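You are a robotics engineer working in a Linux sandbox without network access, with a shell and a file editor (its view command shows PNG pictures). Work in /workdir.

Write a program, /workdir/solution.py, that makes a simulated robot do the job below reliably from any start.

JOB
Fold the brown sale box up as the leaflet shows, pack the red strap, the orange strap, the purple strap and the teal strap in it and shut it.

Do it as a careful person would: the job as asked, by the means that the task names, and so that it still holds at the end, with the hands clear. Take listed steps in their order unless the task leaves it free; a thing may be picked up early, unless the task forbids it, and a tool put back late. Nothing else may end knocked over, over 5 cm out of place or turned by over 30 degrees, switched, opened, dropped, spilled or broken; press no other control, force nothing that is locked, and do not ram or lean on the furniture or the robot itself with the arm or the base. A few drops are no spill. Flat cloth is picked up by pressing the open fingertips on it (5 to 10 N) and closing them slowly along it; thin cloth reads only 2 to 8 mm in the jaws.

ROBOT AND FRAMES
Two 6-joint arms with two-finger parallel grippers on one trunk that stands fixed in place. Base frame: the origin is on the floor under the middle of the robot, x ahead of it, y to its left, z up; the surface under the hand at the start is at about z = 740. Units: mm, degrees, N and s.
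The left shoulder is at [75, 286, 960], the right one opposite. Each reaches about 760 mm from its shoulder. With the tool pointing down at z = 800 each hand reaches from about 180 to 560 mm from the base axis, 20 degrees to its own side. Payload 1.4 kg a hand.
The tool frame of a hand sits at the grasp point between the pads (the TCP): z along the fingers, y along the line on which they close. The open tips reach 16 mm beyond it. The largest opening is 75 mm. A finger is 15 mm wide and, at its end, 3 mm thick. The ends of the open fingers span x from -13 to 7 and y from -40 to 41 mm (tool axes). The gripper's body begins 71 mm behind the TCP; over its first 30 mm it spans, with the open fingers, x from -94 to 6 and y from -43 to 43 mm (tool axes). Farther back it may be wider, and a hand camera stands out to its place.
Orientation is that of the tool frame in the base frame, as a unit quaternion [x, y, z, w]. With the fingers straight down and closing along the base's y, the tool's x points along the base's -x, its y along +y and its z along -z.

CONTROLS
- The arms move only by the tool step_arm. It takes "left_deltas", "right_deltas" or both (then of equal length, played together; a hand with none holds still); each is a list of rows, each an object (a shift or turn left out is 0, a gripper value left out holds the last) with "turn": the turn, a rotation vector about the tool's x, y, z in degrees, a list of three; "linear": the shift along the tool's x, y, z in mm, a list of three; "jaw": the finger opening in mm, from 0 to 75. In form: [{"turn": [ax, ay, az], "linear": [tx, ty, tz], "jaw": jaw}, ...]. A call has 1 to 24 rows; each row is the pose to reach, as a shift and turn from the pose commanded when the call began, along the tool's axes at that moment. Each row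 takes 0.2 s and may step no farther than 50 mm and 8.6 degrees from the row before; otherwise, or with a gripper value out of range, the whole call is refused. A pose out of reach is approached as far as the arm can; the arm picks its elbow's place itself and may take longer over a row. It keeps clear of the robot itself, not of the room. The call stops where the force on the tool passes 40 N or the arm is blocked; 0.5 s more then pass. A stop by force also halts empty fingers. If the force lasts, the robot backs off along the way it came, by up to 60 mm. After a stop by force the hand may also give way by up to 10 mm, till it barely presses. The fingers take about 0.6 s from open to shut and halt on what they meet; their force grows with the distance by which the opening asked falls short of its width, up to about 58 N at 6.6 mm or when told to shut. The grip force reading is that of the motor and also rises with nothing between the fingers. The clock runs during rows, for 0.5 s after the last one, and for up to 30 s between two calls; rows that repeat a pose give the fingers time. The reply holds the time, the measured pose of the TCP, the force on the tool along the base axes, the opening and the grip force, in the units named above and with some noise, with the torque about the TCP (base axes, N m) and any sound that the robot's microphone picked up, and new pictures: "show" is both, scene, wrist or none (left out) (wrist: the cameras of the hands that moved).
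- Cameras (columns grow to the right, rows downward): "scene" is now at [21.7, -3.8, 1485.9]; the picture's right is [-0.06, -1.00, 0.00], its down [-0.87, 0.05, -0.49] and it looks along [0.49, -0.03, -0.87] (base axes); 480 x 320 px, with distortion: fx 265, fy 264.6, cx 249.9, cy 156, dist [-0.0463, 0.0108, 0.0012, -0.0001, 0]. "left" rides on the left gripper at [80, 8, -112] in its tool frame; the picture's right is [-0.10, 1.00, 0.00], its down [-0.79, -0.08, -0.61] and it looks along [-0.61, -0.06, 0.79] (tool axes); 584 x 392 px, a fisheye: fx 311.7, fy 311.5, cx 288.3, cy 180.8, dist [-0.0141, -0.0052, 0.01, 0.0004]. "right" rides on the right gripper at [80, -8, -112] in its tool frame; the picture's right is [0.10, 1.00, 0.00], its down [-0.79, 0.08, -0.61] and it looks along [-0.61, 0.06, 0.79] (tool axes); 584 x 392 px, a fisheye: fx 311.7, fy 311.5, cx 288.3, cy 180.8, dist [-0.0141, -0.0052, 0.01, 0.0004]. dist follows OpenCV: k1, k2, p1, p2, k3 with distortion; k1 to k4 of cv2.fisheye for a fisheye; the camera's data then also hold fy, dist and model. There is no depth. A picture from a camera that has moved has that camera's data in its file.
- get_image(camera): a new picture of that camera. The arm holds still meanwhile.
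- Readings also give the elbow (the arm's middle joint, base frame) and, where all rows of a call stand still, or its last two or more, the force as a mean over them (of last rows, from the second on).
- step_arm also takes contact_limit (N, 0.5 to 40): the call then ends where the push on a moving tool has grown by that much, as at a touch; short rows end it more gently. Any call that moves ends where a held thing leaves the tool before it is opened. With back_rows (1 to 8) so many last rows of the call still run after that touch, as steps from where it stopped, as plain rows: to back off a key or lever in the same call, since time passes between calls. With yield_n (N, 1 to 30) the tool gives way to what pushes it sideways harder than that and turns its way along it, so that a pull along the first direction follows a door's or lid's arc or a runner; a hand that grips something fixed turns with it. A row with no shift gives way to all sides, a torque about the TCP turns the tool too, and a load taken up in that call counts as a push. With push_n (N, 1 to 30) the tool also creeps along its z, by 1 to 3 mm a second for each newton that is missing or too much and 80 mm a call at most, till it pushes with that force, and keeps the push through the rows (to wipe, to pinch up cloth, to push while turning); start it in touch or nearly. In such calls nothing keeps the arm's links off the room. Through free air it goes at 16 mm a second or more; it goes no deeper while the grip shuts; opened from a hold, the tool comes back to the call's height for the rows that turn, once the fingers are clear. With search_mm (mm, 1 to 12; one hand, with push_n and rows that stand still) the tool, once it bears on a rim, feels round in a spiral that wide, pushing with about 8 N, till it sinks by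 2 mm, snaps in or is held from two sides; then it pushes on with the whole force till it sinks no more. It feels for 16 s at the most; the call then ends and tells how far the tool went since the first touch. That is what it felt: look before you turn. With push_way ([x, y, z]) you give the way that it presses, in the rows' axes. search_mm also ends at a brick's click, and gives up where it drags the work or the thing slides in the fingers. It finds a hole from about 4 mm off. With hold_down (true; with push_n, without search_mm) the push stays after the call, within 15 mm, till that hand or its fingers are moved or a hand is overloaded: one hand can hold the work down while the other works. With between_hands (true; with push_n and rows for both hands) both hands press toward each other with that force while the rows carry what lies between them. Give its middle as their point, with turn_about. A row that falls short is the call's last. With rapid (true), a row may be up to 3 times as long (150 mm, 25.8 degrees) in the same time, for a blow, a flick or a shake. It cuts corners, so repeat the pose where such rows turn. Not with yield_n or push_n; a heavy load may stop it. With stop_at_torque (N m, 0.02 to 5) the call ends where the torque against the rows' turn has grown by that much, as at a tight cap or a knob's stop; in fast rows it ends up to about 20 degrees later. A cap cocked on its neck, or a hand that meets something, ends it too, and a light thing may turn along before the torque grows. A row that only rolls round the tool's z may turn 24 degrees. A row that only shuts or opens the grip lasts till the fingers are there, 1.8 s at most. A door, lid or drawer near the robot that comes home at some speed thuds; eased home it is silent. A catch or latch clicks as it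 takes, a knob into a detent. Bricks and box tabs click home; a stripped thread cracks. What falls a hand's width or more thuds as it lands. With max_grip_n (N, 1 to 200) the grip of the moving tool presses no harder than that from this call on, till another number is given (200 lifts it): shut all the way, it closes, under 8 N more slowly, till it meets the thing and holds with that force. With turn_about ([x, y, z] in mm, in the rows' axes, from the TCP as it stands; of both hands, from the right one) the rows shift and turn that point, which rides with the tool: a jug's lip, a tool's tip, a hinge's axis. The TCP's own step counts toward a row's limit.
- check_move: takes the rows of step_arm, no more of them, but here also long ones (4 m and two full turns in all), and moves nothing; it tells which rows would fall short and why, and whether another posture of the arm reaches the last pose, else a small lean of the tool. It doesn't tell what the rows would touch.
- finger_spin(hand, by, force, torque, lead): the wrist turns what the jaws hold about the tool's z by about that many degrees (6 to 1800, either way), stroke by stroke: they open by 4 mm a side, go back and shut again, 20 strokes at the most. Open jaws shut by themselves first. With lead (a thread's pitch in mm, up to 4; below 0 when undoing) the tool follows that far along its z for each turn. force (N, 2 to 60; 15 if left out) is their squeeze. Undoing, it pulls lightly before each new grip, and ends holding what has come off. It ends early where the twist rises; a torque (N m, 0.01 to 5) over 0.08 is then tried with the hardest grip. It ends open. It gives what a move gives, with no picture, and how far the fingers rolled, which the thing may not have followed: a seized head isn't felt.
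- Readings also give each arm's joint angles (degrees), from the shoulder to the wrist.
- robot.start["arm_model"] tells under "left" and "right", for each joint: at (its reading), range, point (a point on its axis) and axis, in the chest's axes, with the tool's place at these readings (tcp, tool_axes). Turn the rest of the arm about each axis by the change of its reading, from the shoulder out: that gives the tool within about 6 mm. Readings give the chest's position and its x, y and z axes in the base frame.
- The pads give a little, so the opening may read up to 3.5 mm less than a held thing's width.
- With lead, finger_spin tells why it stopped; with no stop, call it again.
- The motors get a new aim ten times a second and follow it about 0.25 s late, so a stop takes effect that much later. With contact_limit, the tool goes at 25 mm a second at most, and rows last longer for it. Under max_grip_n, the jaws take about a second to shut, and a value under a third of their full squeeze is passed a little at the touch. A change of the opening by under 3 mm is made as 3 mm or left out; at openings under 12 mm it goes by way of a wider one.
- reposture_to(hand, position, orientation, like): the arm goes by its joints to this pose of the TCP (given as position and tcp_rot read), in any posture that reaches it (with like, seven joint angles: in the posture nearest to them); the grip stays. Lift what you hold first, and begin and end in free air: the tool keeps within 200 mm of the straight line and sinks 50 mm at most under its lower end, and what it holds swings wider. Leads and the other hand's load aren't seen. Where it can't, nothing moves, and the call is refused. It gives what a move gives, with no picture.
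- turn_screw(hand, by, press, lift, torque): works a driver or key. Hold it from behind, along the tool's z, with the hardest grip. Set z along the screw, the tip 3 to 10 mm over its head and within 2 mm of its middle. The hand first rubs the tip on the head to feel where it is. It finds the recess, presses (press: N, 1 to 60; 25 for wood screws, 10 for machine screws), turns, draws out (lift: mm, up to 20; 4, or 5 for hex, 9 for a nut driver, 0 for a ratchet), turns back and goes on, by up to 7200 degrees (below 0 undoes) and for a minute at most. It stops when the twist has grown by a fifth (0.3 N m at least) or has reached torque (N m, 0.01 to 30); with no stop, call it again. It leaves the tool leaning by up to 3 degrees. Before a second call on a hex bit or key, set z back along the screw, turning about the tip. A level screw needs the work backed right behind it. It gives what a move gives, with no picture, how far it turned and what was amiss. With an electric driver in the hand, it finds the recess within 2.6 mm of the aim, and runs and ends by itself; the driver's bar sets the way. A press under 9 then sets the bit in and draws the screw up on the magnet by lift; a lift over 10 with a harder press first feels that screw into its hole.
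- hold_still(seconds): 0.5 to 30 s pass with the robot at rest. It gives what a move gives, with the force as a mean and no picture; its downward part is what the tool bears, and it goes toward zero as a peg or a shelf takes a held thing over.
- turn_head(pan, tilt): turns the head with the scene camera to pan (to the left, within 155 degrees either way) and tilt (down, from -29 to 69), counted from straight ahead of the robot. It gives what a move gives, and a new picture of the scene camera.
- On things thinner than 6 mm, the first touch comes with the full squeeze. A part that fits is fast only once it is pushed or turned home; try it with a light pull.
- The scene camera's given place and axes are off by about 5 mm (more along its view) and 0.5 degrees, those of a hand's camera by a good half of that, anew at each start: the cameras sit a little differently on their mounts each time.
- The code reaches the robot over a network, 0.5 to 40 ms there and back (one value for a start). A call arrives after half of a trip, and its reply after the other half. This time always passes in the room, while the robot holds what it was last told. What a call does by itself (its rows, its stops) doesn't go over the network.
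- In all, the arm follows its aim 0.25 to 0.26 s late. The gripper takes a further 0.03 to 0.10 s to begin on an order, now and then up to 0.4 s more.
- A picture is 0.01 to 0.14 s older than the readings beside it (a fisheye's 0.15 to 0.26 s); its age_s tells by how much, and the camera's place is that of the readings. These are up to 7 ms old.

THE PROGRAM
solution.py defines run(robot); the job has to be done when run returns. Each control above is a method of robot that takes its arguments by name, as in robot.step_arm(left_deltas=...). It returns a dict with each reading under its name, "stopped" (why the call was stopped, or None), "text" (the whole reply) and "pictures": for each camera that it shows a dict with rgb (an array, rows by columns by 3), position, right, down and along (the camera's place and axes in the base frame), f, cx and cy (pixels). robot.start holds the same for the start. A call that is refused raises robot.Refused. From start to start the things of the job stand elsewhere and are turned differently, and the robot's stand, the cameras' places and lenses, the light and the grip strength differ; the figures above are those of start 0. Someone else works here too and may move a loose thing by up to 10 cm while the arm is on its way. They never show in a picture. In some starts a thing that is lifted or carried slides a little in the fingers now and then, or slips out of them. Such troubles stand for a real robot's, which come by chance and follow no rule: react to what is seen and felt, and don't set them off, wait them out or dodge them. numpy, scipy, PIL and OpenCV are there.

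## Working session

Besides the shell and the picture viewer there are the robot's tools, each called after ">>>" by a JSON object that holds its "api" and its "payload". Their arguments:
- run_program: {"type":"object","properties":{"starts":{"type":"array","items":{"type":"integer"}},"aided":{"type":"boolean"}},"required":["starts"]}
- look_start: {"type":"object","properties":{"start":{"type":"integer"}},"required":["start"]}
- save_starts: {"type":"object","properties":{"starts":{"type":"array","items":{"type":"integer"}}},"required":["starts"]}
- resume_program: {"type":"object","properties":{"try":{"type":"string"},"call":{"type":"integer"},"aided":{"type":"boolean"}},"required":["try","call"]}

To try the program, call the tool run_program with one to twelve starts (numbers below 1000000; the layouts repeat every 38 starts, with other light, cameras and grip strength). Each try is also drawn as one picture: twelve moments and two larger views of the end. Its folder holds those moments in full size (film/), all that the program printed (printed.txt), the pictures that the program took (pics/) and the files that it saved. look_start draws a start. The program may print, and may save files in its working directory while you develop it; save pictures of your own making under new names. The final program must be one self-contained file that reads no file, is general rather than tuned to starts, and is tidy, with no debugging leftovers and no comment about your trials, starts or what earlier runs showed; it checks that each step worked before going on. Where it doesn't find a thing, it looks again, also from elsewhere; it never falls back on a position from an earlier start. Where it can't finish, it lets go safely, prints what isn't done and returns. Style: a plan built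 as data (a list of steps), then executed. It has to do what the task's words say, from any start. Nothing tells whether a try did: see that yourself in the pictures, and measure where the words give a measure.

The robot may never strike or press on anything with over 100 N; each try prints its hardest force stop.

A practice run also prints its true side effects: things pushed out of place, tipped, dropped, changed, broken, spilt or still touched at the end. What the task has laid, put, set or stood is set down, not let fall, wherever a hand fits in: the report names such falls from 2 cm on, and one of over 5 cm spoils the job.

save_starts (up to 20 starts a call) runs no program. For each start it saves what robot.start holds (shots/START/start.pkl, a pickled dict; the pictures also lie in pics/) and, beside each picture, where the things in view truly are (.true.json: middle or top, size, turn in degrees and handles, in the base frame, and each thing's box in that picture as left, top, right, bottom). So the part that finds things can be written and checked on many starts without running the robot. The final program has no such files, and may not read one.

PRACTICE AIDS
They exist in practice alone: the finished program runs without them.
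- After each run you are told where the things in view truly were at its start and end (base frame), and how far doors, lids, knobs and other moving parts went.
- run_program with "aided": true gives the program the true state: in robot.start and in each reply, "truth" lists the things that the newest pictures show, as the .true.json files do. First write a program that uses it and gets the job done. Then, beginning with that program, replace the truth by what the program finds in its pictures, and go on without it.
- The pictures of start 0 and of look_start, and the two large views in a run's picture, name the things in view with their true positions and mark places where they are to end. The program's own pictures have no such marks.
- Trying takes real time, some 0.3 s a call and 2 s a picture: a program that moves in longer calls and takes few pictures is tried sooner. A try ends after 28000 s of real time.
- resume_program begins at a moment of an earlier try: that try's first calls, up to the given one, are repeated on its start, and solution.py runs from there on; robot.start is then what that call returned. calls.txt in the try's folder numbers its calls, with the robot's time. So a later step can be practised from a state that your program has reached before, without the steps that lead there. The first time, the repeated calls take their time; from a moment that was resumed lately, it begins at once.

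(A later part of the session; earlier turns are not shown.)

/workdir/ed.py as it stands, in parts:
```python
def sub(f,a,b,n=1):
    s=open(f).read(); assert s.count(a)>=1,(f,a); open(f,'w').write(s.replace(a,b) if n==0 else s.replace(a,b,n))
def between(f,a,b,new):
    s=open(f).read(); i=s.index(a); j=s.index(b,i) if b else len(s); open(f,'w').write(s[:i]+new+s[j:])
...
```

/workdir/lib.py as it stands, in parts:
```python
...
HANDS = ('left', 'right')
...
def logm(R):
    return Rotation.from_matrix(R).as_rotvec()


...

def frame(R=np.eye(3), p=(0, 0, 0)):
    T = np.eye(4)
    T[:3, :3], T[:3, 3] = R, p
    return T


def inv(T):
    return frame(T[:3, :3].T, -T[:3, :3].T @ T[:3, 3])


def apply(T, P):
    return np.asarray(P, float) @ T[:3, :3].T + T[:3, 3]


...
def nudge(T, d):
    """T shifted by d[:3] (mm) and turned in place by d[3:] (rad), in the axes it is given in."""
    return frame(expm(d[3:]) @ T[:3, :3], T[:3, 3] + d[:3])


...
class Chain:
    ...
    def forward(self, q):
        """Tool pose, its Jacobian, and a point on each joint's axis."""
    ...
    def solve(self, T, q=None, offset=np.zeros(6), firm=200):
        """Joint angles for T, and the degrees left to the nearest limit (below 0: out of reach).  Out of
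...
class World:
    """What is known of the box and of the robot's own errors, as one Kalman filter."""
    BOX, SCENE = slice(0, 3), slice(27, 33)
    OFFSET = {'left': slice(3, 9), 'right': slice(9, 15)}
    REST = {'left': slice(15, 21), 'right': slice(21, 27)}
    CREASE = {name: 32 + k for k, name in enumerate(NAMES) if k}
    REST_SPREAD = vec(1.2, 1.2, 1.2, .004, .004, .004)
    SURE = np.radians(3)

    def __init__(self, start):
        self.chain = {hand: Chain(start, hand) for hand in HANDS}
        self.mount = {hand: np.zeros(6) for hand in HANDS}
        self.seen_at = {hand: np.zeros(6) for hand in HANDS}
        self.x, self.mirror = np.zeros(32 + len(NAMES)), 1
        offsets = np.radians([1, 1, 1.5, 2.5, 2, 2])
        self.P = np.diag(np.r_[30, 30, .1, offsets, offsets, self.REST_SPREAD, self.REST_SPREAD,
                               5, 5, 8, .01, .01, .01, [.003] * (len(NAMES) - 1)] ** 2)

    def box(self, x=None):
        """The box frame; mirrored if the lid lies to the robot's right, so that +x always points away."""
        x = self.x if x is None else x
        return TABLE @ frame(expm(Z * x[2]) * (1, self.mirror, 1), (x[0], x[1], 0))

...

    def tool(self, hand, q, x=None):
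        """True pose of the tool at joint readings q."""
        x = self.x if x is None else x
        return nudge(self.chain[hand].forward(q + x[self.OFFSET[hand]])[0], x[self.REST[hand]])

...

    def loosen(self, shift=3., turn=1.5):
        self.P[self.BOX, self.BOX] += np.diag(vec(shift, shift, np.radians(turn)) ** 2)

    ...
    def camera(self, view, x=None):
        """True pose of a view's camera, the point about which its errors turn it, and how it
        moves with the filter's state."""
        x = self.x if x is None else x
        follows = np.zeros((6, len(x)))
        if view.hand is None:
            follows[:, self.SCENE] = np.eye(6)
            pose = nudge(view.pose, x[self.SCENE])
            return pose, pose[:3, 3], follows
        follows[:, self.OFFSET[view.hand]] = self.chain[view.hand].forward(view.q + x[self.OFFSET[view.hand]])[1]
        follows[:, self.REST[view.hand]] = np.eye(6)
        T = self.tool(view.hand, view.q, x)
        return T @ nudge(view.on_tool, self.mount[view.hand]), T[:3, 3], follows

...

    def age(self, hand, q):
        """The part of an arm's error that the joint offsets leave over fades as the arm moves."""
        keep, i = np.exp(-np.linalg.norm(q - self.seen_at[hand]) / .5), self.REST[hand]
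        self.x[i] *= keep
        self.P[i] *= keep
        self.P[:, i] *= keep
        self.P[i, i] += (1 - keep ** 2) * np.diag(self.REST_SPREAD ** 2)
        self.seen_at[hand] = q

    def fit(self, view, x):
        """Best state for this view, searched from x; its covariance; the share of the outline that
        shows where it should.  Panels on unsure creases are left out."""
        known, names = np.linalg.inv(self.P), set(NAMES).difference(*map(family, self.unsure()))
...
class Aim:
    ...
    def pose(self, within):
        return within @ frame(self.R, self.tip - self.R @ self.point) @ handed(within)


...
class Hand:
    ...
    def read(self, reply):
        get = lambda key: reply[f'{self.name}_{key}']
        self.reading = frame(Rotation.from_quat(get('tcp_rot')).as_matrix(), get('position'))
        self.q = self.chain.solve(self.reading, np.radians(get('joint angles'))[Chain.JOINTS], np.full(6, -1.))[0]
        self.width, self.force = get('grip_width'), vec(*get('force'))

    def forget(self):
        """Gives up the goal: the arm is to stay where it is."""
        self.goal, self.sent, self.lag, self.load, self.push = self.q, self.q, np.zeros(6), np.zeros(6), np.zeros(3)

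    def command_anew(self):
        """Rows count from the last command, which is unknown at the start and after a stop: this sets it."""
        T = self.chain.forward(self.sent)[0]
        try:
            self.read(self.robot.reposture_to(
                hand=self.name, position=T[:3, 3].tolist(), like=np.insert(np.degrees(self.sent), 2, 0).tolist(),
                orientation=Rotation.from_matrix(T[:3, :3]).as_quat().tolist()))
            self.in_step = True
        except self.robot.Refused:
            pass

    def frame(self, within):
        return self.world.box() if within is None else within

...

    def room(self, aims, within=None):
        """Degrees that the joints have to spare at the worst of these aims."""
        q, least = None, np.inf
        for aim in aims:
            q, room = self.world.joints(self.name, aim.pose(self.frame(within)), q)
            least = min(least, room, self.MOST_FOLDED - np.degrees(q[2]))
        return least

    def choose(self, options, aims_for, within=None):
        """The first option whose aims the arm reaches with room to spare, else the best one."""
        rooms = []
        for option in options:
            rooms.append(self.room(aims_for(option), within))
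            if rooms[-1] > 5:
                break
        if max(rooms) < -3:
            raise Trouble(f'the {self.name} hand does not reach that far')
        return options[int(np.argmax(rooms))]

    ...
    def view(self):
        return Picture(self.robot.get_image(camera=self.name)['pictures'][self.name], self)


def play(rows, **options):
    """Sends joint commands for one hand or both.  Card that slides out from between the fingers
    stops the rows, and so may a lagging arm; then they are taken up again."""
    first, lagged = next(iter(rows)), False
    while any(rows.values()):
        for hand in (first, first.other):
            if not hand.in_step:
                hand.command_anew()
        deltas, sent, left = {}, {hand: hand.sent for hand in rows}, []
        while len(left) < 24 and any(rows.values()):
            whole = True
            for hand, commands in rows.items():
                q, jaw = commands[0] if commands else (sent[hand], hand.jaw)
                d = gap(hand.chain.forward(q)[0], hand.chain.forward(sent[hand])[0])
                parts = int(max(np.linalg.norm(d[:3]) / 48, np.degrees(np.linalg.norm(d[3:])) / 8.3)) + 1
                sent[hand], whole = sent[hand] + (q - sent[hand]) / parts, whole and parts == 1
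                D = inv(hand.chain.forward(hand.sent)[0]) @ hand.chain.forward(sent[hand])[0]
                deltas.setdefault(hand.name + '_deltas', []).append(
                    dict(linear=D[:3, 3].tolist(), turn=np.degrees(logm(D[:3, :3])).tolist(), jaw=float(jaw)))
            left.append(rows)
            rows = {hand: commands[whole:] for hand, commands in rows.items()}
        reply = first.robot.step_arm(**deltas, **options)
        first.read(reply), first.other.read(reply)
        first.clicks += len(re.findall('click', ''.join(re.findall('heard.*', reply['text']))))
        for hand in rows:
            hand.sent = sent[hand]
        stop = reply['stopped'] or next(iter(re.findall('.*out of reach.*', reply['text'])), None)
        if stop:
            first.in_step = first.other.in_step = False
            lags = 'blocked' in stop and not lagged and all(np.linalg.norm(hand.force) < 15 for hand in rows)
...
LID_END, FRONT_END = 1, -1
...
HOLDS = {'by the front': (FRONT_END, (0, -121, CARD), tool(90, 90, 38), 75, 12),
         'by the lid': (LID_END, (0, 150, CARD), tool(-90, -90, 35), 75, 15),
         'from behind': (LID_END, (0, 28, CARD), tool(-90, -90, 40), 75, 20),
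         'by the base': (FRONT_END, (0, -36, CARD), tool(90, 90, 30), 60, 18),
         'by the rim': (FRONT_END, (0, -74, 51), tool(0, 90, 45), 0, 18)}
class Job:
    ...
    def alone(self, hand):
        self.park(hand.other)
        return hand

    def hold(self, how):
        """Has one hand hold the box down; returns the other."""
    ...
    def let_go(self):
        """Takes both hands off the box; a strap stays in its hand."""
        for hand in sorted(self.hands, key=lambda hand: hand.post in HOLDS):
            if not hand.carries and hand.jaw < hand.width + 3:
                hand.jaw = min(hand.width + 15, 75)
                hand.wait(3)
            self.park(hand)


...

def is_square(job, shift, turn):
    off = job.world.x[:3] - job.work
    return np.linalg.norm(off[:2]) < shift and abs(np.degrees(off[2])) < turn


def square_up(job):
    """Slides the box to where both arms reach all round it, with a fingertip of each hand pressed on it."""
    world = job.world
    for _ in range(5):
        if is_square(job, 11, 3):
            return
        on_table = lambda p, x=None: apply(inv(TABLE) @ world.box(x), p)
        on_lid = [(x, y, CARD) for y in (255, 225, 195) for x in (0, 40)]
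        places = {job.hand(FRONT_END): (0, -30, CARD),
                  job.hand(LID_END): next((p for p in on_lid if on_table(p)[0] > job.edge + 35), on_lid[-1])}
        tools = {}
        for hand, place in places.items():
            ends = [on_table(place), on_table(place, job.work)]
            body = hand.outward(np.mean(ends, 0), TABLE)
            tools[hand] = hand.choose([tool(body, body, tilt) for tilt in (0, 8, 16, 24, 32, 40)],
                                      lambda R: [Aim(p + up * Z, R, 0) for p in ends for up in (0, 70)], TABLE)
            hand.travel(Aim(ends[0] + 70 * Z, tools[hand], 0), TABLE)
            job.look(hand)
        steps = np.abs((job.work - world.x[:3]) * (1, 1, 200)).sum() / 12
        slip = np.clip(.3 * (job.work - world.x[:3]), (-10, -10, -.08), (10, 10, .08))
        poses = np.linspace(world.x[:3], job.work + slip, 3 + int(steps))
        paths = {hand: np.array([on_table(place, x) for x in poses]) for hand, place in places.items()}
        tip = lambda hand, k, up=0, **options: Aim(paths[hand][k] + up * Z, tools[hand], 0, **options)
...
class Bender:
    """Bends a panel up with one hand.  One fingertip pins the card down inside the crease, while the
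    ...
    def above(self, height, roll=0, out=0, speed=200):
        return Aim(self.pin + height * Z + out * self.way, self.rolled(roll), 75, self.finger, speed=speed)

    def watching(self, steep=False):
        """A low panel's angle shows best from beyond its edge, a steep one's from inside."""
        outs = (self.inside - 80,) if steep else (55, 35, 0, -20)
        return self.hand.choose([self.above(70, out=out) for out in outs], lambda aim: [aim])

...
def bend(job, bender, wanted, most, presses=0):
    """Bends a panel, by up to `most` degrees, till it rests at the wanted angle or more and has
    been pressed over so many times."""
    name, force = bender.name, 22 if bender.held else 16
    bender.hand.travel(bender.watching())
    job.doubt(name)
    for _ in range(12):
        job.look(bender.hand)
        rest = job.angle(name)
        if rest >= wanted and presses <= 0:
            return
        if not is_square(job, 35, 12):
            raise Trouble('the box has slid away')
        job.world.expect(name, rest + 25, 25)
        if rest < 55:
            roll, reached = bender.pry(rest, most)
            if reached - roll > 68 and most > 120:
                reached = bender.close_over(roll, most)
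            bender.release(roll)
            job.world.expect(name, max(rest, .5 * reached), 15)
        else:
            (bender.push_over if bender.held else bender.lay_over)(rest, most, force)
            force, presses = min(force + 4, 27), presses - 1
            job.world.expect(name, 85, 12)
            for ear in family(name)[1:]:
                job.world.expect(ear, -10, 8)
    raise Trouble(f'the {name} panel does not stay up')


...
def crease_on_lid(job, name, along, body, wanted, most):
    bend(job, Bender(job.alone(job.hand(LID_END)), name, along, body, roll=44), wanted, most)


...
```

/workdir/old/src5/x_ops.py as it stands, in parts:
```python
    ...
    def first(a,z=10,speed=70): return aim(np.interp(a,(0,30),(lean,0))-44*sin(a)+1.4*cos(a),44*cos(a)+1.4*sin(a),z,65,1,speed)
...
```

```bash
cd /workdir; cat src/x_dev.py; cat mk.sh sh.sh lg.sh ed.py; cat src/d_view.py; cat pst.py
```

```text
import pickle,copy
np.set_printoptions(precision=1,suppress=True,linewidth=200)
TN={'left side':'side-','right side':'side+','left front ear':'front ear-','right front ear':'front ear+','left back ear':'back ear-','right back ear':'back ear+','front wall':'front','wall top':'top','inner wall':'inner','back wall':'back','lid':'lid','left lid wing':'wing-','right lid wing':'wing+','lid flap':'flap'}
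SH=dict(zip(TN.values(),'S- S+ FE- FE+ BE- BE+ F T I B L W- W+ FL'.split()))
LOG=open('log.txt','w'); VERB=[0]
def note(*a): print(*a,file=LOG,flush=True)
class Spy:
    def __init__(s,robot):
        s.r=robot; s.start=robot.start; s.Refused=robot.Refused; s.raw={}; s.box=None; s.n=0; s.t=0; s.shown={}; s.things={}; s.mirror=1; s.see(robot.start)
    @property
    def ang(s): return {(k if s.mirror>0 else k.translate({43:45,45:43})):v for k,v in s.raw.items()}
    def see(s,r):
        s.t=r.get('time_s',s.t)
        for t in r.get('truth',[]):
            n=t['name'][15:]
            if t['name']=='brown sale box':
                s.box=t
                if s.n==0: s.mirror=1 if abs(t['yaw'])<90 else -1
            elif n in TN and 'now' in t: s.raw[TN[n]]=t['now']
            elif t['name'].endswith(' strap') and 'centre' in t: s.things[t['name'][:-6]]=t
        for l in r.get('text','').split('\n'):
            if any(w in l for w in ('reach','heard')): note('   !!',l.replace('out of reach, approached as far as the arm can','OOR')[:130])
        if r.get('stopped'): note('   !! stop',s.n,r['stopped'][:75],*['%s %s F%s'%(h[0],r[h+'_position'],r[h+'_force']) for h in HANDS if h in r['stopped'] and 'held' not in r['stopped']])
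    def __getattr__(s,k):
        def f(**kw):
            s.n+=1; r=getattr(s.r,k)(**kw); s.see(r); s.last=r; return r
        return f
    def news(s):
        ch={k:v for k,v in s.ang.items() if abs(v-s.shown.get(k,0))>1.4}; s.shown.update(ch)
        return ' '.join('%s %.0f'%(SH[k],v) for k,v in ch.items())+(' tilt%d'%s.box['tilt'] if s.box and s.box['tilt'] else '')
    def truth(s):
        b=s.box; return vec(*b['centre'][:2],wrap(b['yaw']+(s.mirror<0)*180)) if b else np.zeros(3)
SPY=[None]; VIEWS=[]; OFF=[np.zeros(3)]
def boxerr(w): return w.x[:3]*(1,1,57.3)-SPY[0].truth()
_update=World.update
def update(w,view):
    S=SPY[0]; uns=w.unsure(); pre={k:copy.deepcopy(v) for k,v in w.__dict__.items() if k!='chain'}; shares=[]; fit=w.fit
    def spyfit(v,x): o=fit(v,x); shares.append(o[2]); return o
    w.fit=spyfit; ok=_update(w,view); del w.fit
    a=w.angles(); T=S.ang; e=boxerr(w)
    VIEWS.append(dict(pre=pre,view={k:(v if k!='data' else {**v,'rgb':None}) for k,v in view.__dict__.items() if k in('data','hand','q','jaw','on_tool','pose')},png=cv2.imencode('.jpg',np.asarray(view.data['rgb'])[...,::-1],[1,98,cv2.IMWRITE_JPEG_SAMPLING_FACTOR,cv2.IMWRITE_JPEG_SAMPLING_FACTOR_444])[1],own=np.packbits(view.own),ang=T,box=S.truth(),x=w.x.copy()))
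    bad=[k for k in a if k in T and abs(a[k]-T[k])>5 and k not in w.unsure() and k not in uns]
    note('  v%d %s %s%s box %s err %s'%(len(VIEWS)-1,(view.hand or 's')[0],'/'.join('%.2f'%x for x in shares),'' if ok else ' FAIL',w.x[:3]*(1,1,57.3),e),' '.join('%s %s(%.0f)'%(SH[k],'?' if k in w.unsure() else '%.0f'%a[k],T.get(k,-99)) for k in uns),'| off:'*bool(bad),' '.join('%s %.0f(%.0f)'%(SH[k],a[k],T[k]) for k in bad))
    if ok: OFF[0]=e
    S.news(); return ok
World.update=update
_find=World.find_strap
def find_strap(w,view,colour,close=False):
    p=_find(w,view,colour,close); q=_find(w,view,colour) if close and p is not None else None; t=SPY[0].things.get(colour); note('  strap',colour,(view.hand or 's')[0],p if p is None else p[:2],'' if q is None else 'plane%s'%(q-p)[:2],t and (t['centre'],t['tilt'])); return p
World.find_strap=find_strap
_go=Hand.go
def go_(h,*aims,**k):
    _go(h,*aims,**k); S=SPY[0]; w=h.world; nw=S.news(); d=OFF[0]-boxerr(w)
    if nw or VERB[0] or aims[-1].push.any():
        a=copy.copy(aims[-1]); a.point=a.point*(1,0,1)+Y*np.sign(a.point[1])*h.width/2; W=h.frame(k.get('within'))
        note('    %d %s d%s F%s w%.0f g%.0f %s%s'%(S.n,h.name[0],h.tip(a,k.get('within'))-a.tip,(W[:3,:3].T@h.force).round(0),h.width,S.last.get(h.name+'_grasp_force',0),'box%+.0f%+.0f%+.0f° '%tuple(d) if np.abs(d).max()>2 else '',nw))
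Hand.go=go_
def snapshot(job,k):
    S=job.robot
    st=dict(k=k,start={k:S.start[k] for k in ('arm_model','chest axes','chest position')},w={k:v for k,v in job.world.__dict__.items() if k!='chain'},spy={k:getattr(S,k) for k in ('n','raw','box','things','mirror')},off=OFF[0],
        job={k:v for k,v in job.__dict__.items() if k not in('robot','world','left','right','hands','seen')})
    st['job']['bare']=None if job.bare is None else np.minimum(job.bare,255).astype(np.uint8)
    for h in job.hands: st[h.name]={k:v for k,v in h.__dict__.items() if k not in('robot','world','chain','other')}
    pickle.dump(st,open('s%02d.pkl'%k,'wb'))
def restore(robot):
    if STATE: robot.start.update({k:v for k,v in STATE['start'].items() if k not in robot.start})
    S=SPY[0]=Spy(robot)
    if STATE: rd=Hand.read; Hand.read=lambda h,r:h.__dict__.update(STATE[h.name])
    job=Job(S)
    if STATE:
        Hand.read=rd; S.__dict__.update(STATE['spy']); job.world.__dict__.update(STATE['w']); job.__dict__.update(STATE['job']); OFF[0]=STATE['off']
        if job.bare is not None: job.bare=job.bare.astype(float)
        for h in job.hands: h.__dict__.update(STATE[h.name])
    return job
_print=print
def print(*a,**k):
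    _print(*a,**k)
    if 'file' not in k: note(*a)
def steps(job,first,last):
    S=job.robot
    for k in range(first,min(last+1,len(PLAN))):
        snapshot(job,k); note('== %d %s | call %d t%.0f'%(k,PLAN[k].text,S.n,S.t),'edge %s end %s work %s'%(job.edge,job.end,job.work) if k==1 else '')
        if not carry_out(job,PLAN[k]): print('FAILED',k,PLAN[k].text); return False
    snapshot(job,k+1); note('== %d | call %d t%.0f'%(k+1,S.n,S.t)); return True
def run(robot):
    job=restore(robot)
    try: go(job,STATE['k'] if STATE else 0)
    finally: pickle.dump((job.robot.start['arm_model'],job.robot.start['chest axes'],job.robot.start['chest position'],VIEWS),open('views.pkl','wb'))
#!/bin/bash
# mk.sh LAST_STEP [state.pkl] : dev build (e.py appended if EXP=1)
cd /workdir
cat src/[a-i]_*.py > lib.py
cat lib.py src/x_dev.py > solution.py
if [ -n "$2" ]; then python3 - "$2" >> solution.py <<'P'
import sys,base64,zlib,pickle
print("import base64,zlib\nSTATE=pickle.loads(zlib.decompress(base64.b64decode(%r)))"%base64.b64encode(zlib.compress(open(sys.argv[1],'rb').read())))
print('resume at call',pickle.load(open(sys.argv[1],'rb'))['spy']['n'],file=sys.stderr)
P
else echo "STATE=None" >> solution.py; fi
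echo "TRIES=${TRIES:-6}; VERB[0]=${VERB:-0}" >> solution.py
echo "def go(job,k): steps(job,k,$1)" >> solution.py
if [ -n "$EXP" ]; then cat e.py >> solution.py; fi
python3 -m py_compile solution.py; date
#!/bin/bash
# sh.sh [RUN] [FIRST LAST]: condensed log
d=$(ls -d /workdir/runs/${1:-}* | tail -1)
awk -v a="${2:-0}" -v b="${3:-${2:-99}}" '/^== /{k=$2} k>=a&&k<=b' $d/log.txt | grep -E '==|[SFTIBLEW][+-]? -?[0-9?]|!!|Troub|FAIL|strap' | sed 's/box \[[^]]*\]//; s/\[ */[/g; s/  */ /g; s/\. / /g; s/\.\]/]/g' | cut -c1-150
#!/bin/bash
# lg.sh RUN FIRST [LAST] : log of these steps
awk -v a="$2" -v b="${3:-$2}" '/^== /{k=$2} k>=a&&k<=b' /workdir/runs/$1*/log.txt | sed 's/\[ */[/g; s/  */ /g; s/\. / /g; s/\.\]/]/g' | cut -c1-150
def sub(f,a,b,n=1):
    s=open(f).read(); assert s.count(a)>=1,(f,a); open(f,'w').write(s.replace(a,b) if n==0 else s.replace(a,b,n))
def between(f,a,b,new):
    s=open(f).read(); i=s.index(a); j=s.index(b,i) if b else len(s); open(f,'w').write(s[:i]+new+s[j:])
W='src/e_world.py'; H='src/h_ops.py'; G='src/g_job.py'; F='src/f_hand.py'; PL='src/i_plan.py'; D='src/d_view.py'

# Hue, how far it may be off, least saturation and least brightness, once greys are made neutral.
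COLOURS = {'card': (35, 8, .2, .15), 'red': (1, 12, .42, .2), 'orange': (21, 7.5, .5, .35),
           'purple': (263, 20, .3, .2), 'teal': (180, 16, .3, .2)}


class Picture:
    """One camera picture with its lens."""

    def __init__(self, data, hand=None):
        self.data, self.rgb, self.hand = data, np.asarray(data['rgb'], np.float32), hand and hand.name
        axes = np.array([data['right'], data['down'], data['along']], float).T
        self.pose = frame(expm(logm(axes)), data['position'])
        self.own = np.zeros(self.rgb.shape[:2], np.uint8)
        if hand:
            self.q, self.jaw, self.on_tool = hand.q, hand.width, inv(hand.reading) @ self.pose
            finger = vec((7, 0, 16), (7, 3, 16), (-5, 0, 16), (7, 30, -55), (-45, 0, -55), (7, 30, -72), (7, 0, -72))
            body = [(x, y, z) for x in (8, -30) for y in (-60, -30, 0, 30, 60) for z in (-63, -120)]
            for part in [body] + [(finger + Y * self.jaw / 2) * (1, side, 1) for side in (-1, 1)]:
                pixels = self.project(apply(inv(self.on_tool), part)).astype(np.int32)
                cv2.fillConvexPoly(self.own, cv2.convexHull(pixels), 1)
            self.own = cv2.dilate(self.own, np.ones((9, 9)))
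        smooth = cv2.GaussianBlur(self.rgb, (0, 0), .7)
        self.light = smooth.mean(2)
        self.brown = (smooth[..., 0] - smooth[..., 2]) / (self.light + 10)
        grey = (np.ptp(smooth, axis=2) < .3 * smooth.max(2)) & (self.light > .3 * np.percentile(self.light, 95))
        self.hsv = cv2.cvtColor(smooth / np.median(smooth[grey], 0), cv2.COLOR_RGB2HSV)

    def mask(self, colour):
        hue, within, saturation, value = COLOURS[colour]
        return np.float32((np.abs(wrap(self.hsv[..., 0] - hue)) < within) & (self.hsv[..., 1] > saturation)
                          & (self.hsv[..., 2] > value))

    def project(self, P):
        """Pixels of points given in the camera's own axes."""
        c, k = self.data, self.data['dist']
        x, y, z = np.moveaxis(P, -1, 0)
        if c['model'] == 'fisheye':
            r = np.hypot(x, y) + 1e-9
            t = np.arctan2(r, z)
            scale = t * np.polyval([k[3], k[2], k[1], k[0], 1], t * t) / r
            u, v = x * scale, y * scale
        else:
            a, b = x / np.maximum(z, 1), y / np.maximum(z, 1)
            r2 = np.minimum(a * a + b * b, 2.5)
            scale = np.polyval([k[4], k[1], k[0], 1], r2)
            u = a * scale + 2 * k[2] * a * b + k[3] * (r2 + 2 * a * a)
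            v = b * scale + k[2] * (r2 + 2 * b * b) + 2 * k[3] * a * b
        return np.stack([c['cx'] + c['f'] * u, c['cy'] + c['fy'] * v], -1)

    def sample(self, layer, uv, outside=np.nan):
        return map_coordinates(layer, [uv[..., 1], uv[..., 0]], order=1, cval=outside)

    def finger_end(self, guess):
        """Pixel of the dark fingertip that stands out upward near the guess, or None."""
        u, v = np.round(guess).astype(int)
        patch = self.rgb[v - 22:v + 34, u - 30:u + 31].mean(2)
        dark, clear = np.percentile(patch[-8:], 10), np.median(patch[:8])
        if clear < 1.5 * dark:
            return None
        _, labels = cv2.connectedComponents((patch < .65 * dark + .35 * clear).astype(np.uint8))
        finger = labels == labels[-3, patch[-3].argmin()]
        top = np.flatnonzero(finger.any(1))[0]
        if not 4 < top < 44:
            return None
        middle = int(np.flatnonzero(finger[top + 2]).mean())
        if not 8 < middle < 52:
            return None
        end = patch[top - 4:top + 7, middle - 8:middle + 9]
        dark, clear = np.sort(end[-2:].ravel())[:4].mean(), np.median(end[:2])
        cover = np.clip(1.4 * (clear - end) / (clear - dark) - .2, 0, 1)
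        row = np.interp(3, np.maximum.accumulate(cover.sum(1)), np.arange(11))
        band = cover[int(row) + 1:int(row) + 4].sum(0)
        if not 9 < band.sum() < 27:
            return None
        return vec(u - 38 + middle + band @ np.arange(17) / band.sum(), v - 26 + top + row)

    def card_edges(self, pixels, normals, reach):
        """Looks along each normal for the step from card to background.  Returns how far off it
        lies, where one was found, and where neither the frame nor a gripper is in the way."""
        far = np.ceil(reach.max(initial=3))
        steps = np.arange(-far - 4, far + 4.1, .5)
        lines = pixels[:, None] + normals[:, None] * steps[:, None]
        brown, light = self.sample(self.brown, lines), self.sample(self.light, lines)
        drop = brown[:, 4:-12] - brown[:, 12:-4]
        usable = np.isfinite(drop) & (np.abs(steps[8:-8]) <= reach[:, None])
        drop = np.where(usable, drop, -1)
        rows, best = np.arange(len(pixels)), (drop - .002 * np.abs(steps[8:-8])).argmax(1)
        around = rows[:, None], best[:, None] + np.arange(17)
        edge, step = (brown * (light + 10))[around], brown[around][:, :3].mean(1) - brown[around][:, -3:].mean(1)
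        inside, outside = edge[:, :3].mean(1), edge[:, -3:].mean(1)
        part = np.clip((edge[:, 2:-2] - outside[:, None]) / (inside - outside + 1e-9)[:, None], 0, 1).sum(1)
        miss = steps[best + 2] + .5 * (part - .5)
        free = self.sample(self.own, pixels, 1) == 0
        found = free & (drop[rows, best] > .2) & (step > .2) & (inside > 1.4 * outside)
        card = np.median(light[rows, best][found]) if found.any() else 100
        middle = len(steps) // 2
        return miss, found, found | free & (light[:, middle - 8:middle + 9].min(1) > .55 * card)

    def edge_strength(self, pixels, normals, bare):
        """From 0 to 1, how clearly an edge of card shows at each pixel: by colour against the bare
        background, by shade against other card.  NaN where the frame or a gripper is in the way."""
        lines = pixels[:, None] + normals[:, None] * vec(-3.5, -1.5, 1.5, 3.5)[:, None]
        brown, light = self.sample(self.brown, lines), np.log(self.sample(self.light, lines) + 5)
        colour, shade = brown[:, :2] - brown[:, :1:-1], np.abs(light[:, :2] - light[:, :1:-1])
        strength = np.clip(np.where(bare[:, None], colour / .3, shade / .25), 0, 1).mean(1)
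        gripper = (self.sample(self.hsv[..., 2], lines) < .45) & (brown < .3)
        hidden = (self.sample(self.own, pixels, 1) > 0) | gripper[:, 0] | gripper[:, -1] & ~bare
        return np.where(hidden, np.nan, strength)
import re,glob,sys,numpy as np
rows=[]
for f in sorted(glob.glob('runs/11[3-9]_start*/log.txt')+glob.glob('runs/1[2-9]?_start*/log.txt')):
    L=open(f).read().split('\n'); step=None; ang={}
    for i,l in enumerate(L):
        m=re.match(r'== (\d+)',l)
        if m: step=int(m[1]); cur=0; continue
        key={3:'S+',4:'S-',13:'FL',14:'W+',15:'W-'}.get(step)
        if not key: continue
        def P(l):
            m=re.match(r'\s+\d+ (\w) d\[(.*?)\] F\[(.*?)\] w(\d+) g(-?\d+)(.*)',l)
            if not m: return None
            a=re.search(re.escape(key)+r' (-?\d+)',m[6])
            return np.array(m[2].split(),float),np.array(m[3].split(),float),int(m[4]),int(m[5]),a and int(a[1])
        p=P(l)
        if p and cur<4 and p[2]>=73 and p[1][2]>20 and i+2<len(L):
            nx=[q for q in map(P,L[i+1:i+5]) if q][:2]
            if len(nx)==2 and nx[0][2]<73:
                ax,sg={3:(0,1),4:(0,-1),13:(1,1),14:(0,1),15:(0,-1)}[step]
                a1=nx[0][4] or 0; a2=nx[1][4] if nx[1][4] is not None else a1
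                rows.append((key,f[5:16],sg*p[0][ax],p[0][2],sg*p[1][ax],sg*(nx[0][0][ax]-p[0][ax]),nx[0][2],nx[0][3],a1,a2))
        if p and p[4] is not None: cur=p[4]
for r in sorted(rows,key=lambda r:(r[0],r[-1])): print('%s %-11s out%5.1f z%5.1f Fout%4.0f slide%5.1f w%d g%2d a1 %2d a2 %d'%r)
```

```bash
cd /workdir; cp -r src src_bak14; python3 pst.py | cut -c1-90 | awk 'NR%1==0' | head -150
```

```text
FL 118_start10 out  3.8 z -4.5 Fout  -2 slide  3.3 w62 g11 a1  6 a2 57
FL 118_start1/ out  3.3 z -2.6 Fout  -4 slide -2.2 w69 g 8 a1  3 a2 65
FL 117_start11 out  4.7 z -3.9 Fout  -4 slide -2.2 w68 g 8 a1  4 a2 70
FL 118_start24 out  2.4 z -1.0 Fout  -3 slide -1.5 w69 g 8 a1  3 a2 72
FL 116_start17 out  4.0 z -5.1 Fout  -5 slide -2.4 w67 g 9 a1  3 a2 73
FL 117_start17 out  4.4 z -3.7 Fout  -4 slide -1.9 w66 g11 a1  4 a2 73
FL 118_start35 out  4.6 z -5.9 Fout  -4 slide -2.4 w67 g 7 a1  4 a2 75
FL 116_start23 out  3.9 z -5.1 Fout  -4 slide -2.7 w68 g 5 a1  5 a2 76
FL 117_start21 out  3.7 z -1.4 Fout  -3 slide -2.2 w68 g 6 a1  3 a2 76
FL 118_start3/ out  4.6 z -6.2 Fout  -5 slide -3.0 w68 g10 a1  4 a2 76
FL 116_start35 out  2.2 z -6.2 Fout  -4 slide -2.2 w70 g 9 a1  4 a2 77
FL 117_start24 out  3.2 z -1.5 Fout  -5 slide -1.4 w69 g 9 a1  4 a2 77
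FL 116_start21 out  3.3 z -1.6 Fout  -4 slide -2.0 w68 g 4 a1  4 a2 78
FL 117_start20 out  3.6 z -2.8 Fout  -5 slide -2.5 w68 g 6 a1  4 a2 78
S+ 113_start20 out  0.8 z -0.2 Fout -10 slide 11.8 w42 g 1 a1  0 a2 0
S+ 113_start31 out  1.5 z -1.4 Fout  -7 slide  4.9 w61 g 9 a1  5 a2 0
S+ 116_start21 out  0.6 z -2.4 Fout  -6 slide  2.9 w64 g 6 a1  5 a2 0
S+ 117_start20 out  2.9 z -0.2 Fout  -7 slide  9.3 w41 g 1 a1  0 a2 0
S+ 113_start35 out  1.9 z -1.5 Fout  -8 slide  4.9 w62 g 8 a1  6 a2 1
S+ 113_start20 out  0.0 z  0.1 Fout  -9 slide  4.7 w64 g10 a1  5 a2 2
S+ 116_start23 out  0.8 z -3.6 Fout -11 slide  2.8 w66 g 4 a1  6 a2 6
S+ 116_start35 out  1.3 z -2.9 Fout -10 slide  3.2 w65 g 7 a1  6 a2 8
S+ 116_start24 out -5.5 z -7.8 Fout  -4 slide -0.5 w69 g10 a1  3 a2 11
S+ 113_start23 out  0.2 z -2.9 Fout  -4 slide -1.6 w70 g 6 a1  4 a2 14
S+ 117_start11 out  1.5 z -2.4 Fout -11 slide  4.6 w62 g 7 a1  5 a2 15
S+ 118_start12 out -3.1 z -2.9 Fout  -9 slide  6.8 w63 g10 a1  5 a2 15
S+ 116_start21 out  1.0 z -2.9 Fout  -5 slide  3.1 w63 g 8 a1  5 a2 17
S+ 113_start31 out  1.0 z -1.7 Fout  -9 slide  5.9 w60 g 8 a1  5 a2 18
S+ 117_start20 out  2.5 z -0.5 Fout  -7 slide  2.7 w64 g 6 a1  5 a2 21
S+ 117_start24 out  2.8 z -6.7 Fout  -7 slide  2.9 w62 g 6 a1  5 a2 21
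S+ 118_start10 out -1.7 z -3.8 Fout  -6 slide  3.7 w66 g 4 a1  5 a2 24
S+ 118_start1/ out  0.0 z -1.1 Fout  -4 slide  5.7 w63 g 4 a1  5 a2 58
S+ 118_start3/ out  4.0 z -2.7 Fout  -9 slide  2.9 w63 g 6 a1  5 a2 58
S+ 113_start21 out -1.4 z -1.8 Fout  -8 slide  4.7 w65 g 7 a1  5 a2 60
S+ 117_start17 out  1.9 z -3.0 Fout  -7 slide  2.6 w65 g 6 a1  5 a2 60
S+ 118_start24 out -2.7 z -5.6 Fout  -3 slide  6.1 w65 g 6 a1  5 a2 60
S+ 118_start35 out  2.1 z -2.5 Fout  -9 slide  2.7 w64 g 6 a1  6 a2 60
S+ 113_start20 out  1.7 z -1.4 Fout  -8 slide  2.6 w64 g 5 a1  7 a2 61
S+ 113_start24 out -2.9 z -6.3 Fout  -6 slide -0.9 w66 g 6 a1  3 a2 61
S+ 116_start17 out  1.2 z -2.9 Fout  -6 slide  3.2 w65 g 5 a1  5 a2 61
S+ 117_start21 out -0.2 z -3.2 Fout  -8 slide  2.8 w65 g 7 a1  5 a2 61
S+ 113_start35 out  0.7 z -1.4 Fout  -7 slide  3.2 w65 g 6 a1  7 a2 62
S- 116_start23 out  5.5 z -4.8 Fout   1 slide -3.3 w69 g 7 a1  7 a2 0
S- 118_start10 out  6.0 z -6.9 Fout   1 slide -3.6 w70 g 9 a1  7 a2 0
S- 118_start10 out  6.3 z -7.0 Fout   1 slide -3.3 w71 g 7 a1  5 a2 5
S- 118_start3/ out 10.5 z -4.6 Fout  -4 slide -3.3 w66 g11 a1  5 a2 11
S- 113_start24 out  9.1 z -8.2 Fout  -0 slide -3.0 w67 g 6 a1  6 a2 48
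S- 113_start35 out  7.4 z -3.5 Fout  -6 slide -1.0 w66 g 6 a1  5 a2 51
S- 116_start35 out 10.9 z -4.8 Fout  -5 slide -4.2 w65 g 7 a1  4 a2 51
S- 117_start24 out  9.0 z -6.5 Fout  -1 slide -3.7 w67 g10 a1  7 a2 51
S- 113_start23 out  7.7 z -6.0 Fout  -1 slide -4.9 w70 g 9 a1  6 a2 53
S- 116_start21 out  8.4 z -6.5 Fout  -0 slide -4.6 w69 g 6 a1  4 a2 53
S- 117_start21 out  9.8 z -5.7 Fout  -2 slide -4.6 w67 g 7 a1  5 a2 53
S- 113_start20 out  5.8 z -3.3 Fout   1 slide -2.6 w69 g 6 a1  5 a2 54
S- 113_start21 out  7.6 z -5.4 Fout  -0 slide -4.6 w70 g 7 a1  5 a2 54
S- 116_start23 out  6.7 z -5.7 Fout   0 slide -3.2 w69 g 6 a1  5 a2 54
S- 117_start17 out  6.3 z -3.2 Fout  -2 slide -4.3 w70 g 4 a1  4 a2 54
S- 117_start11 out  7.4 z -6.3 Fout  -1 slide -5.1 w71 g 7 a1  5 a2 55
S- 117_start20 out  5.6 z -3.0 Fout   0 slide -2.1 w70 g 6 a1  6 a2 55
S- 118_start35 out  7.4 z -3.2 Fout  -6 slide  1.7 w64 g 5 a1  5 a2 55
S- 113_start31 out  5.9 z -4.4 Fout   0 slide -3.6 w72 g 8 a1  6 a2 56
S- 118_start24 out 10.8 z -7.2 Fout   0 slide -4.5 w67 g 6 a1  6 a2 57
S- 116_start17 out  5.7 z -4.9 Fout  -1 slide -4.5 w71 g 5 a1  4 a2 60
S- 118_start1/ out  6.5 z -4.8 Fout   1 slide -3.8 w70 g 6 a1  5 a2 60
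W+ 116_start23 out  0.6 z -7.3 Fout  -6 slide  4.6 w41 g 1 a1  0 a2 0
W+ 117_start11 out  2.8 z -2.9 Fout  -3 slide  2.2 w66 g 7 a1  6 a2 0
W+ 117_start24 out  0.9 z  0.8 Fout  -8 slide  8.7 w62 g 9 a1  6 a2 0
W+ 117_start24 out  0.7 z  0.3 Fout -10 slide  8.7 w65 g 5 a1  6 a2 0
W+ 117_start24 out  1.3 z -0.1 Fout  -7 slide  7.6 w65 g 5 a1  7 a2 0
W+ 117_start24 out  0.5 z  0.6 Fout  -9 slide 11.1 w63 g 5 a1  8 a2 0
W+ 117_start24 out  0.6 z -1.3 Fout  -6 slide  3.5 w70 g10 a1  6 a2 0
W+ 117_start24 out -0.2 z  0.5 Fout  -6 slide  8.0 w65 g 8 a1  7 a2 0
W+ 117_start24 out  0.7 z  0.7 Fout  -9 slide  3.8 w69 g 7 a1  7 a2 0
W+ 118_start10 out  2.5 z -6.2 Fout  -5 slide  1.1 w60 g 4 a1  5 a2 0
W+ 118_start10 out  1.4 z -7.7 Fout  -5 slide  3.7 w41 g 3 a1  0 a2 0
W+ 118_start10 out  0.5 z -7.1 Fout  -2 slide  5.3 w39 g 0 a1  0 a2 0
W+ 118_start10 out  0.4 z -7.8 Fout  -7 slide  5.4 w40 g 0 a1  0 a2 0
W+ 118_start10 out -0.6 z -7.6 Fout  -3 slide  7.6 w41 g 0 a1  0 a2 0
W+ 118_start10 out  1.2 z -8.3 Fout  -4 slide  2.7 w57 g 5 a1  5 a2 0
W+ 118_start10 out  0.8 z -8.0 Fout  -5 slide  6.8 w54 g12 a1  5 a2 0
W+ 118_start10 out  0.8 z -8.1 Fout  -3 slide  0.2 w61 g 5 a1  5 a2 0
W+ 118_start24 out -0.5 z  1.9 Fout -11 slide 13.1 w60 g 8 a1  7 a2 0
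W+ 118_start24 out  2.1 z  0.2 Fout -12 slide  9.1 w63 g 6 a1  7 a2 0
W+ 118_start3/ out -1.7 z -7.0 Fout  -2 slide  0.6 w56 g 6 a1  3 a2 0
W+ 118_start3/ out -2.4 z -6.5 Fout  -2 slide  0.8 w52 g11 a1  0 a2 0
W+ 118_start3/ out -0.6 z -6.0 Fout  -4 slide -0.2 w55 g11 a1  3 a2 0
W+ 118_start3/ out -0.7 z -7.4 Fout  -4 slide  0.3 w51 g 7 a1  0 a2 0
W+ 118_start24 out -0.4 z -1.2 Fout -15 slide  8.3 w66 g 5 a1  7 a2 1
W+ 117_start24 out  0.9 z  0.4 Fout  -6 slide  8.9 w63 g19 a1  7 a2 2
W+ 117_start11 out  3.2 z -2.3 Fout  -8 slide  4.7 w62 g 6 a1  6 a2 3
W+ 117_start21 out -2.0 z -0.5 Fout  -9 slide  6.5 w65 g 6 a1  6 a2 6
W+ 116_start21 out -1.0 z -0.0 Fout  -5 slide  5.9 w65 g 7 a1  7 a2 7
W+ 118_start10 out  1.2 z -8.5 Fout  -7 slide  5.7 w58 g12 a1  7 a2 7
W+ 118_start3/ out -2.0 z -6.7 Fout  -4 slide -0.4 w55 g 6 a1  4 a2 9
W+ 118_start1/ out -8.8 z  1.1 Fout  -5 slide 18.0 w62 g 4 a1  7 a2 10
W+ 116_start23 out  1.8 z -8.1 Fout  -6 slide  0.2 w60 g 7 a1  5 a2 11
W+ 116_start35 out  0.5 z -5.9 Fout  -4 slide  3.5 w64 g 6 a1  6 a2 12
W+ 117_start20 out  1.4 z -2.3 Fout  -5 slide  3.5 w65 g 5 a1  6 a2 12
W+ 118_start35 out -3.3 z -6.4 Fout  -2 slide  3.7 w67 g 8 a1  6 a2 12
W+ 118_start24 out  2.5 z -2.2 Fout  -9 slide  1.9 w71 g 6 a1  8 a2 15
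W+ 116_start17 out  0.6 z -5.0 Fout  -5 slide  4.3 w62 g 6 a1  6 a2 18
W+ 117_start17 out -0.1 z -5.4 Fout  -3 slide  2.7 w65 g 6 a1  6 a2 19
W+ 117_start11 out  1.6 z -3.0 Fout -10 slide  1.9 w67 g 7 a1  7 a2 70
W+ 117_start24 out  2.8 z  0.1 Fout  -8 slide  7.6 w63 g 5 a1  9 a2 74
W- 117_start11 out  5.6 z -5.2 Fout   1 slide -3.6 w69 g 7 a1  5 a2 5
W- 118_start35 out  9.4 z -7.7 Fout  -2 slide -3.5 w70 g 6 a1  7 a2 7
W- 116_start35 out 11.3 z -9.7 Fout  -1 slide -3.6 w68 g10 a1  6 a2 10
W- 118_start3/ out 10.6 z -8.2 Fout  -7 slide -2.4 w70 g 7 a1  6 a2 13
W- 117_start21 out  6.9 z -5.3 Fout  -0 slide -3.7 w68 g 7 a1  5 a2 18
W- 117_start20 out  5.8 z -5.1 Fout  -0 slide -3.5 w70 g 5 a1  6 a2 26
W- 117_start24 out  8.3 z -5.1 Fout   1 slide -3.1 w67 g 6 a1  6 a2 56
W- 116_start21 out  6.7 z -5.3 Fout   1 slide -3.5 w69 g 7 a1  6 a2 59
W- 118_start1/ out  4.4 z -5.2 Fout   1 slide -2.6 w70 g 7 a1  6 a2 66
W- 116_start23 out  8.4 z -7.2 Fout  -1 slide -1.3 w68 g 6 a1  6 a2 70
W- 116_start17 out 10.4 z -8.0 Fout   1 slide -3.6 w69 g 6 a1  7 a2 72
W- 117_start17 out  9.0 z -6.1 Fout   0 slide -2.9 w68 g 7 a1  6 a2 77
```

```bash
cd /workdir; python3 - <<'E'
from ed import *
# 1 arm error model
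sub(W,"""    SURE = np.radians(3)
""","""    SURE = np.radians(3)
    LEVELLED = np.radians([0, 35, 95, 45, 90, 0])  # In this posture, joint offsets only turn the tool.
""")
sub(W,"""        self.mount = {hand""","""        self.level = {hand: self.chain[hand].forward(self.LEVELLED)[1] * (np.arange(6) < 3)[:, None] for hand in HANDS}
        self.mount = {hand""")
sub(W,"np.radians([1, 1, 1.5, 2.5, 2, 2])","np.radians([.7, .8, 1.4, 3.2, 1.6, 1.8])")
between(W,"    def tool(self","    def loosen",'''    def beside(self, hand, x):
        """How far the tool is from where the joints, with their offsets, would put it."""
        return x[self.REST[hand]] - self.level[hand] @ x[self.OFFSET[hand]]

    def tool(self, hand, q, x=None):
        """True pose of the tool at joint readings q."""
        x = self.x if x is None else x
        return nudge(self.chain[hand].forward(q + x[self.OFFSET[hand]])[0], self.beside(hand, x))

    def joints(self, hand, T, q=None, firm=200):
        """Joint readings that truly put the tool at T, and the room left to the limits."""
        offset, T = self.x[self.OFFSET[hand]], nudge(T, -self.beside(hand, self.x))
        q, room = self.chain[hand].solve(T, None if q is None else q + offset, offset, firm)
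        return q - offset, room

''')
sub(W,"""        follows[:, self.OFFSET[view.hand]] = self.chain[view.hand].forward(view.q + x[self.OFFSET[view.hand]])[1]
""","""        offset = self.OFFSET[view.hand]
        follows[:, offset] = self.chain[view.hand].forward(view.q + x[offset])[1] - self.level[view.hand]
""")
between(W,"    def age(","    def fit",'''    def age(self, hand, q):
        """The part of an arm's error that the joint offsets leave over fades as the arm moves; it is
        greater with the elbow stretched."""
        keep, i = np.exp(-np.linalg.norm(q - self.seen_at[hand]) / .5), self.REST[hand]
        spread = self.REST_SPREAD * (1 + max(0, 58 - np.degrees(q[2])) / 7)
        self.x[i] *= keep
        self.P[i] *= keep
        self.P[:, i] *= keep
        self.P[i, i] += (1 - keep ** 2) * np.diag(spread ** 2)
        self.seen_at[hand] = q

''')
# 2 command_anew
between(F,"    def command_anew","    def frame(",'''    def command_anew(self):
        """Rows count from the last command, which is unknown at the start and after a stop: this sets it."""
        T = self.chain.forward(self.sent)[0]
        try:
            self.in_step = True
            self.take(self.robot.reposture_to(
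                hand=self.name, position=T[:3, 3].tolist(), like=np.insert(np.degrees(self.sent), 2, 0).tolist(),
                orientation=Rotation.from_matrix(T[:3, :3]).as_quat().tolist()))
        except self.robot.Refused:
            self.in_step = False

''')
sub(F,'''    def forget(self):''','''    def take(self, reply):
        """Reads the reply to a move; returns why that has stopped.  A stop resets the commands of both hands."""
        stop = reply['stopped'] or next(iter(re.findall('.*out of reach.*', reply['text'])), None)
        self.clicks += len(re.findall('click', ''.join(re.findall('heard.*', reply['text']))))
        for hand in (self, self.other):
            hand.read(reply)
            hand.in_step = hand.in_step and not stop
        return stop

    def forget(self):''')
sub(F,'''        for hand in (first, first.other):
            if not hand.in_step:
                hand.command_anew()
        deltas,''','''        for hand in 3 * (first, first.other):
            if not hand.in_step:
                hand.command_anew()
        for hand in rows:
            hand.sent = hand.sent if hand.in_step else hand.q
        deltas,''')
between(F,"                D = inv(hand.chain","            left.append",'''                deltas.setdefault(hand.name + '_deltas', []).append(hand.row(sent[hand], jaw))
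''')
between(F,"        reply = first.robot.step_arm","            lags =",'''        stop = first.take(first.robot.step_arm(**deltas, **options))
        for hand in rows:
            hand.sent = sent[hand]
        if stop:
''')
# 4 oracle
between(F,"    def room(self","    def choose",'''    def row(self, q, jaw, shift=(0, 0, 0)):
        D = inv(self.chain.forward(self.sent)[0]) @ frame(p=shift) @ self.chain.forward(q)[0]
        return dict(linear=D[:3, 3].tolist(), turn=np.degrees(logm(D[:3, :3])).tolist(), jaw=float(jaw))

    def meets_body(self, postures):
        """Asks the robot whether the arm meets its body in one of these postures, or nearly so."""
        if min(self.chain.forward(q)[0][0, 3] for q in postures) > 360:
            return False
        rows = [self.row(q, self.jaw, -8 * X) for q in (*np.linspace(self.sent, postures[0], 4)[1:3], *postures)]
        text = self.robot.check_move(**{self.name + '_deltas': rows})['text']
        return any(int(row) > 2 for row in re.findall(r'row (\\d+):[^;]*body', text))

    def room(self, aims, within=None):
        """Degrees that the joints have to spare at the worst of these aims."""
        q, postures, least = None, [], np.inf
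        for aim in aims:
            q, room = self.world.joints(self.name, aim.pose(self.frame(within)), q)
            least = min(least, room, self.MOST_FOLDED - np.degrees(q[2]))
            postures.append(q)
        return -2 if least > -2 and self.meets_body(postures) else least

''')
sub(G,"""        for hand in sorted(self.hands, key=lambda hand: hand.post in HOLDS):
""","""        self.left.in_step = self.right.in_step = False
        for hand in sorted(self.hands, key=lambda hand: hand.post in HOLDS):
""")
# 3 drift
between(H,"def is_square","def square_up",'''def drift(job):
    """How far the blank's ends are from the work place."""
    ends = [(0, -110, 0), (0, 225, 0)]
    return np.linalg.norm(apply(job.world.box(), ends) - apply(job.world.box(job.work), ends), axis=1).max()


''')
sub(H,"if is_square(job, 11, 3):","if drift(job) < 13:")
sub(H,"if not is_square(job, 35, 12):","if drift(job) > 30:")
sub(H,"for tilt in (0, 8, 16, 24, 32, 40)],","for tilt in (0, 8, 16, 24, 32, 40, -10, -20)],")
sub(H,"Bender(job.alone(job.hand(LID_END)), name, along, body, roll=44)","Bender(job.hold('by the base'), name, along, body, roll=44)")
# watch poses
sub(H,'''        return self.hand.choose([self.above(70, out=out) for out in outs], lambda aim: [aim])''',
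'''        return self.hand.choose([self.above(70, out=out) for out in outs], lambda aim: [aim], wanted=WATCH)''')
E
grep -n "row " runs/119*/printed.txt runs/119*/log.txt | head -8 | cut -c1-400; grep -n "W+\|^  v" runs/118_start24/log.txt | sed -n 60,64p
```

```text
runs/119_start0/printed.txt:1:left hand would fall short: row 1 (row 1: the arm would meet the robot's body; short by 63.0 mm and 6.0 degrees; no clear posture reaches the last pose from here)
181:    337 l d[-8.5  8.  -6.9] F[ 2.  1. 26.] w41 g0 W+ 0
182:  v56 l 0.81/0.83 box [397.3 -89.1  -5.2] err [  0.3 -11.1  -2.2] W+ 11(0) | off: T 89(81) I 90(98)
184:    348 l d[ 7.9 -4.7 -2.1] F[ 2.  1. 25.] w66 g5 W+ 7
185:    349 l d[-8.5  8.4 -6.7] F[ 3.  3. 26.] w40 g0 W+ 1
186:  v57 l 0.85/0.91 box [397.2 -89.   -4.9] err [  0.2 -11.   -1.9] W+ 12(1) | off: T 89(81) I 90(98)grep: runs/119*/log.txt: No such file or directory
```

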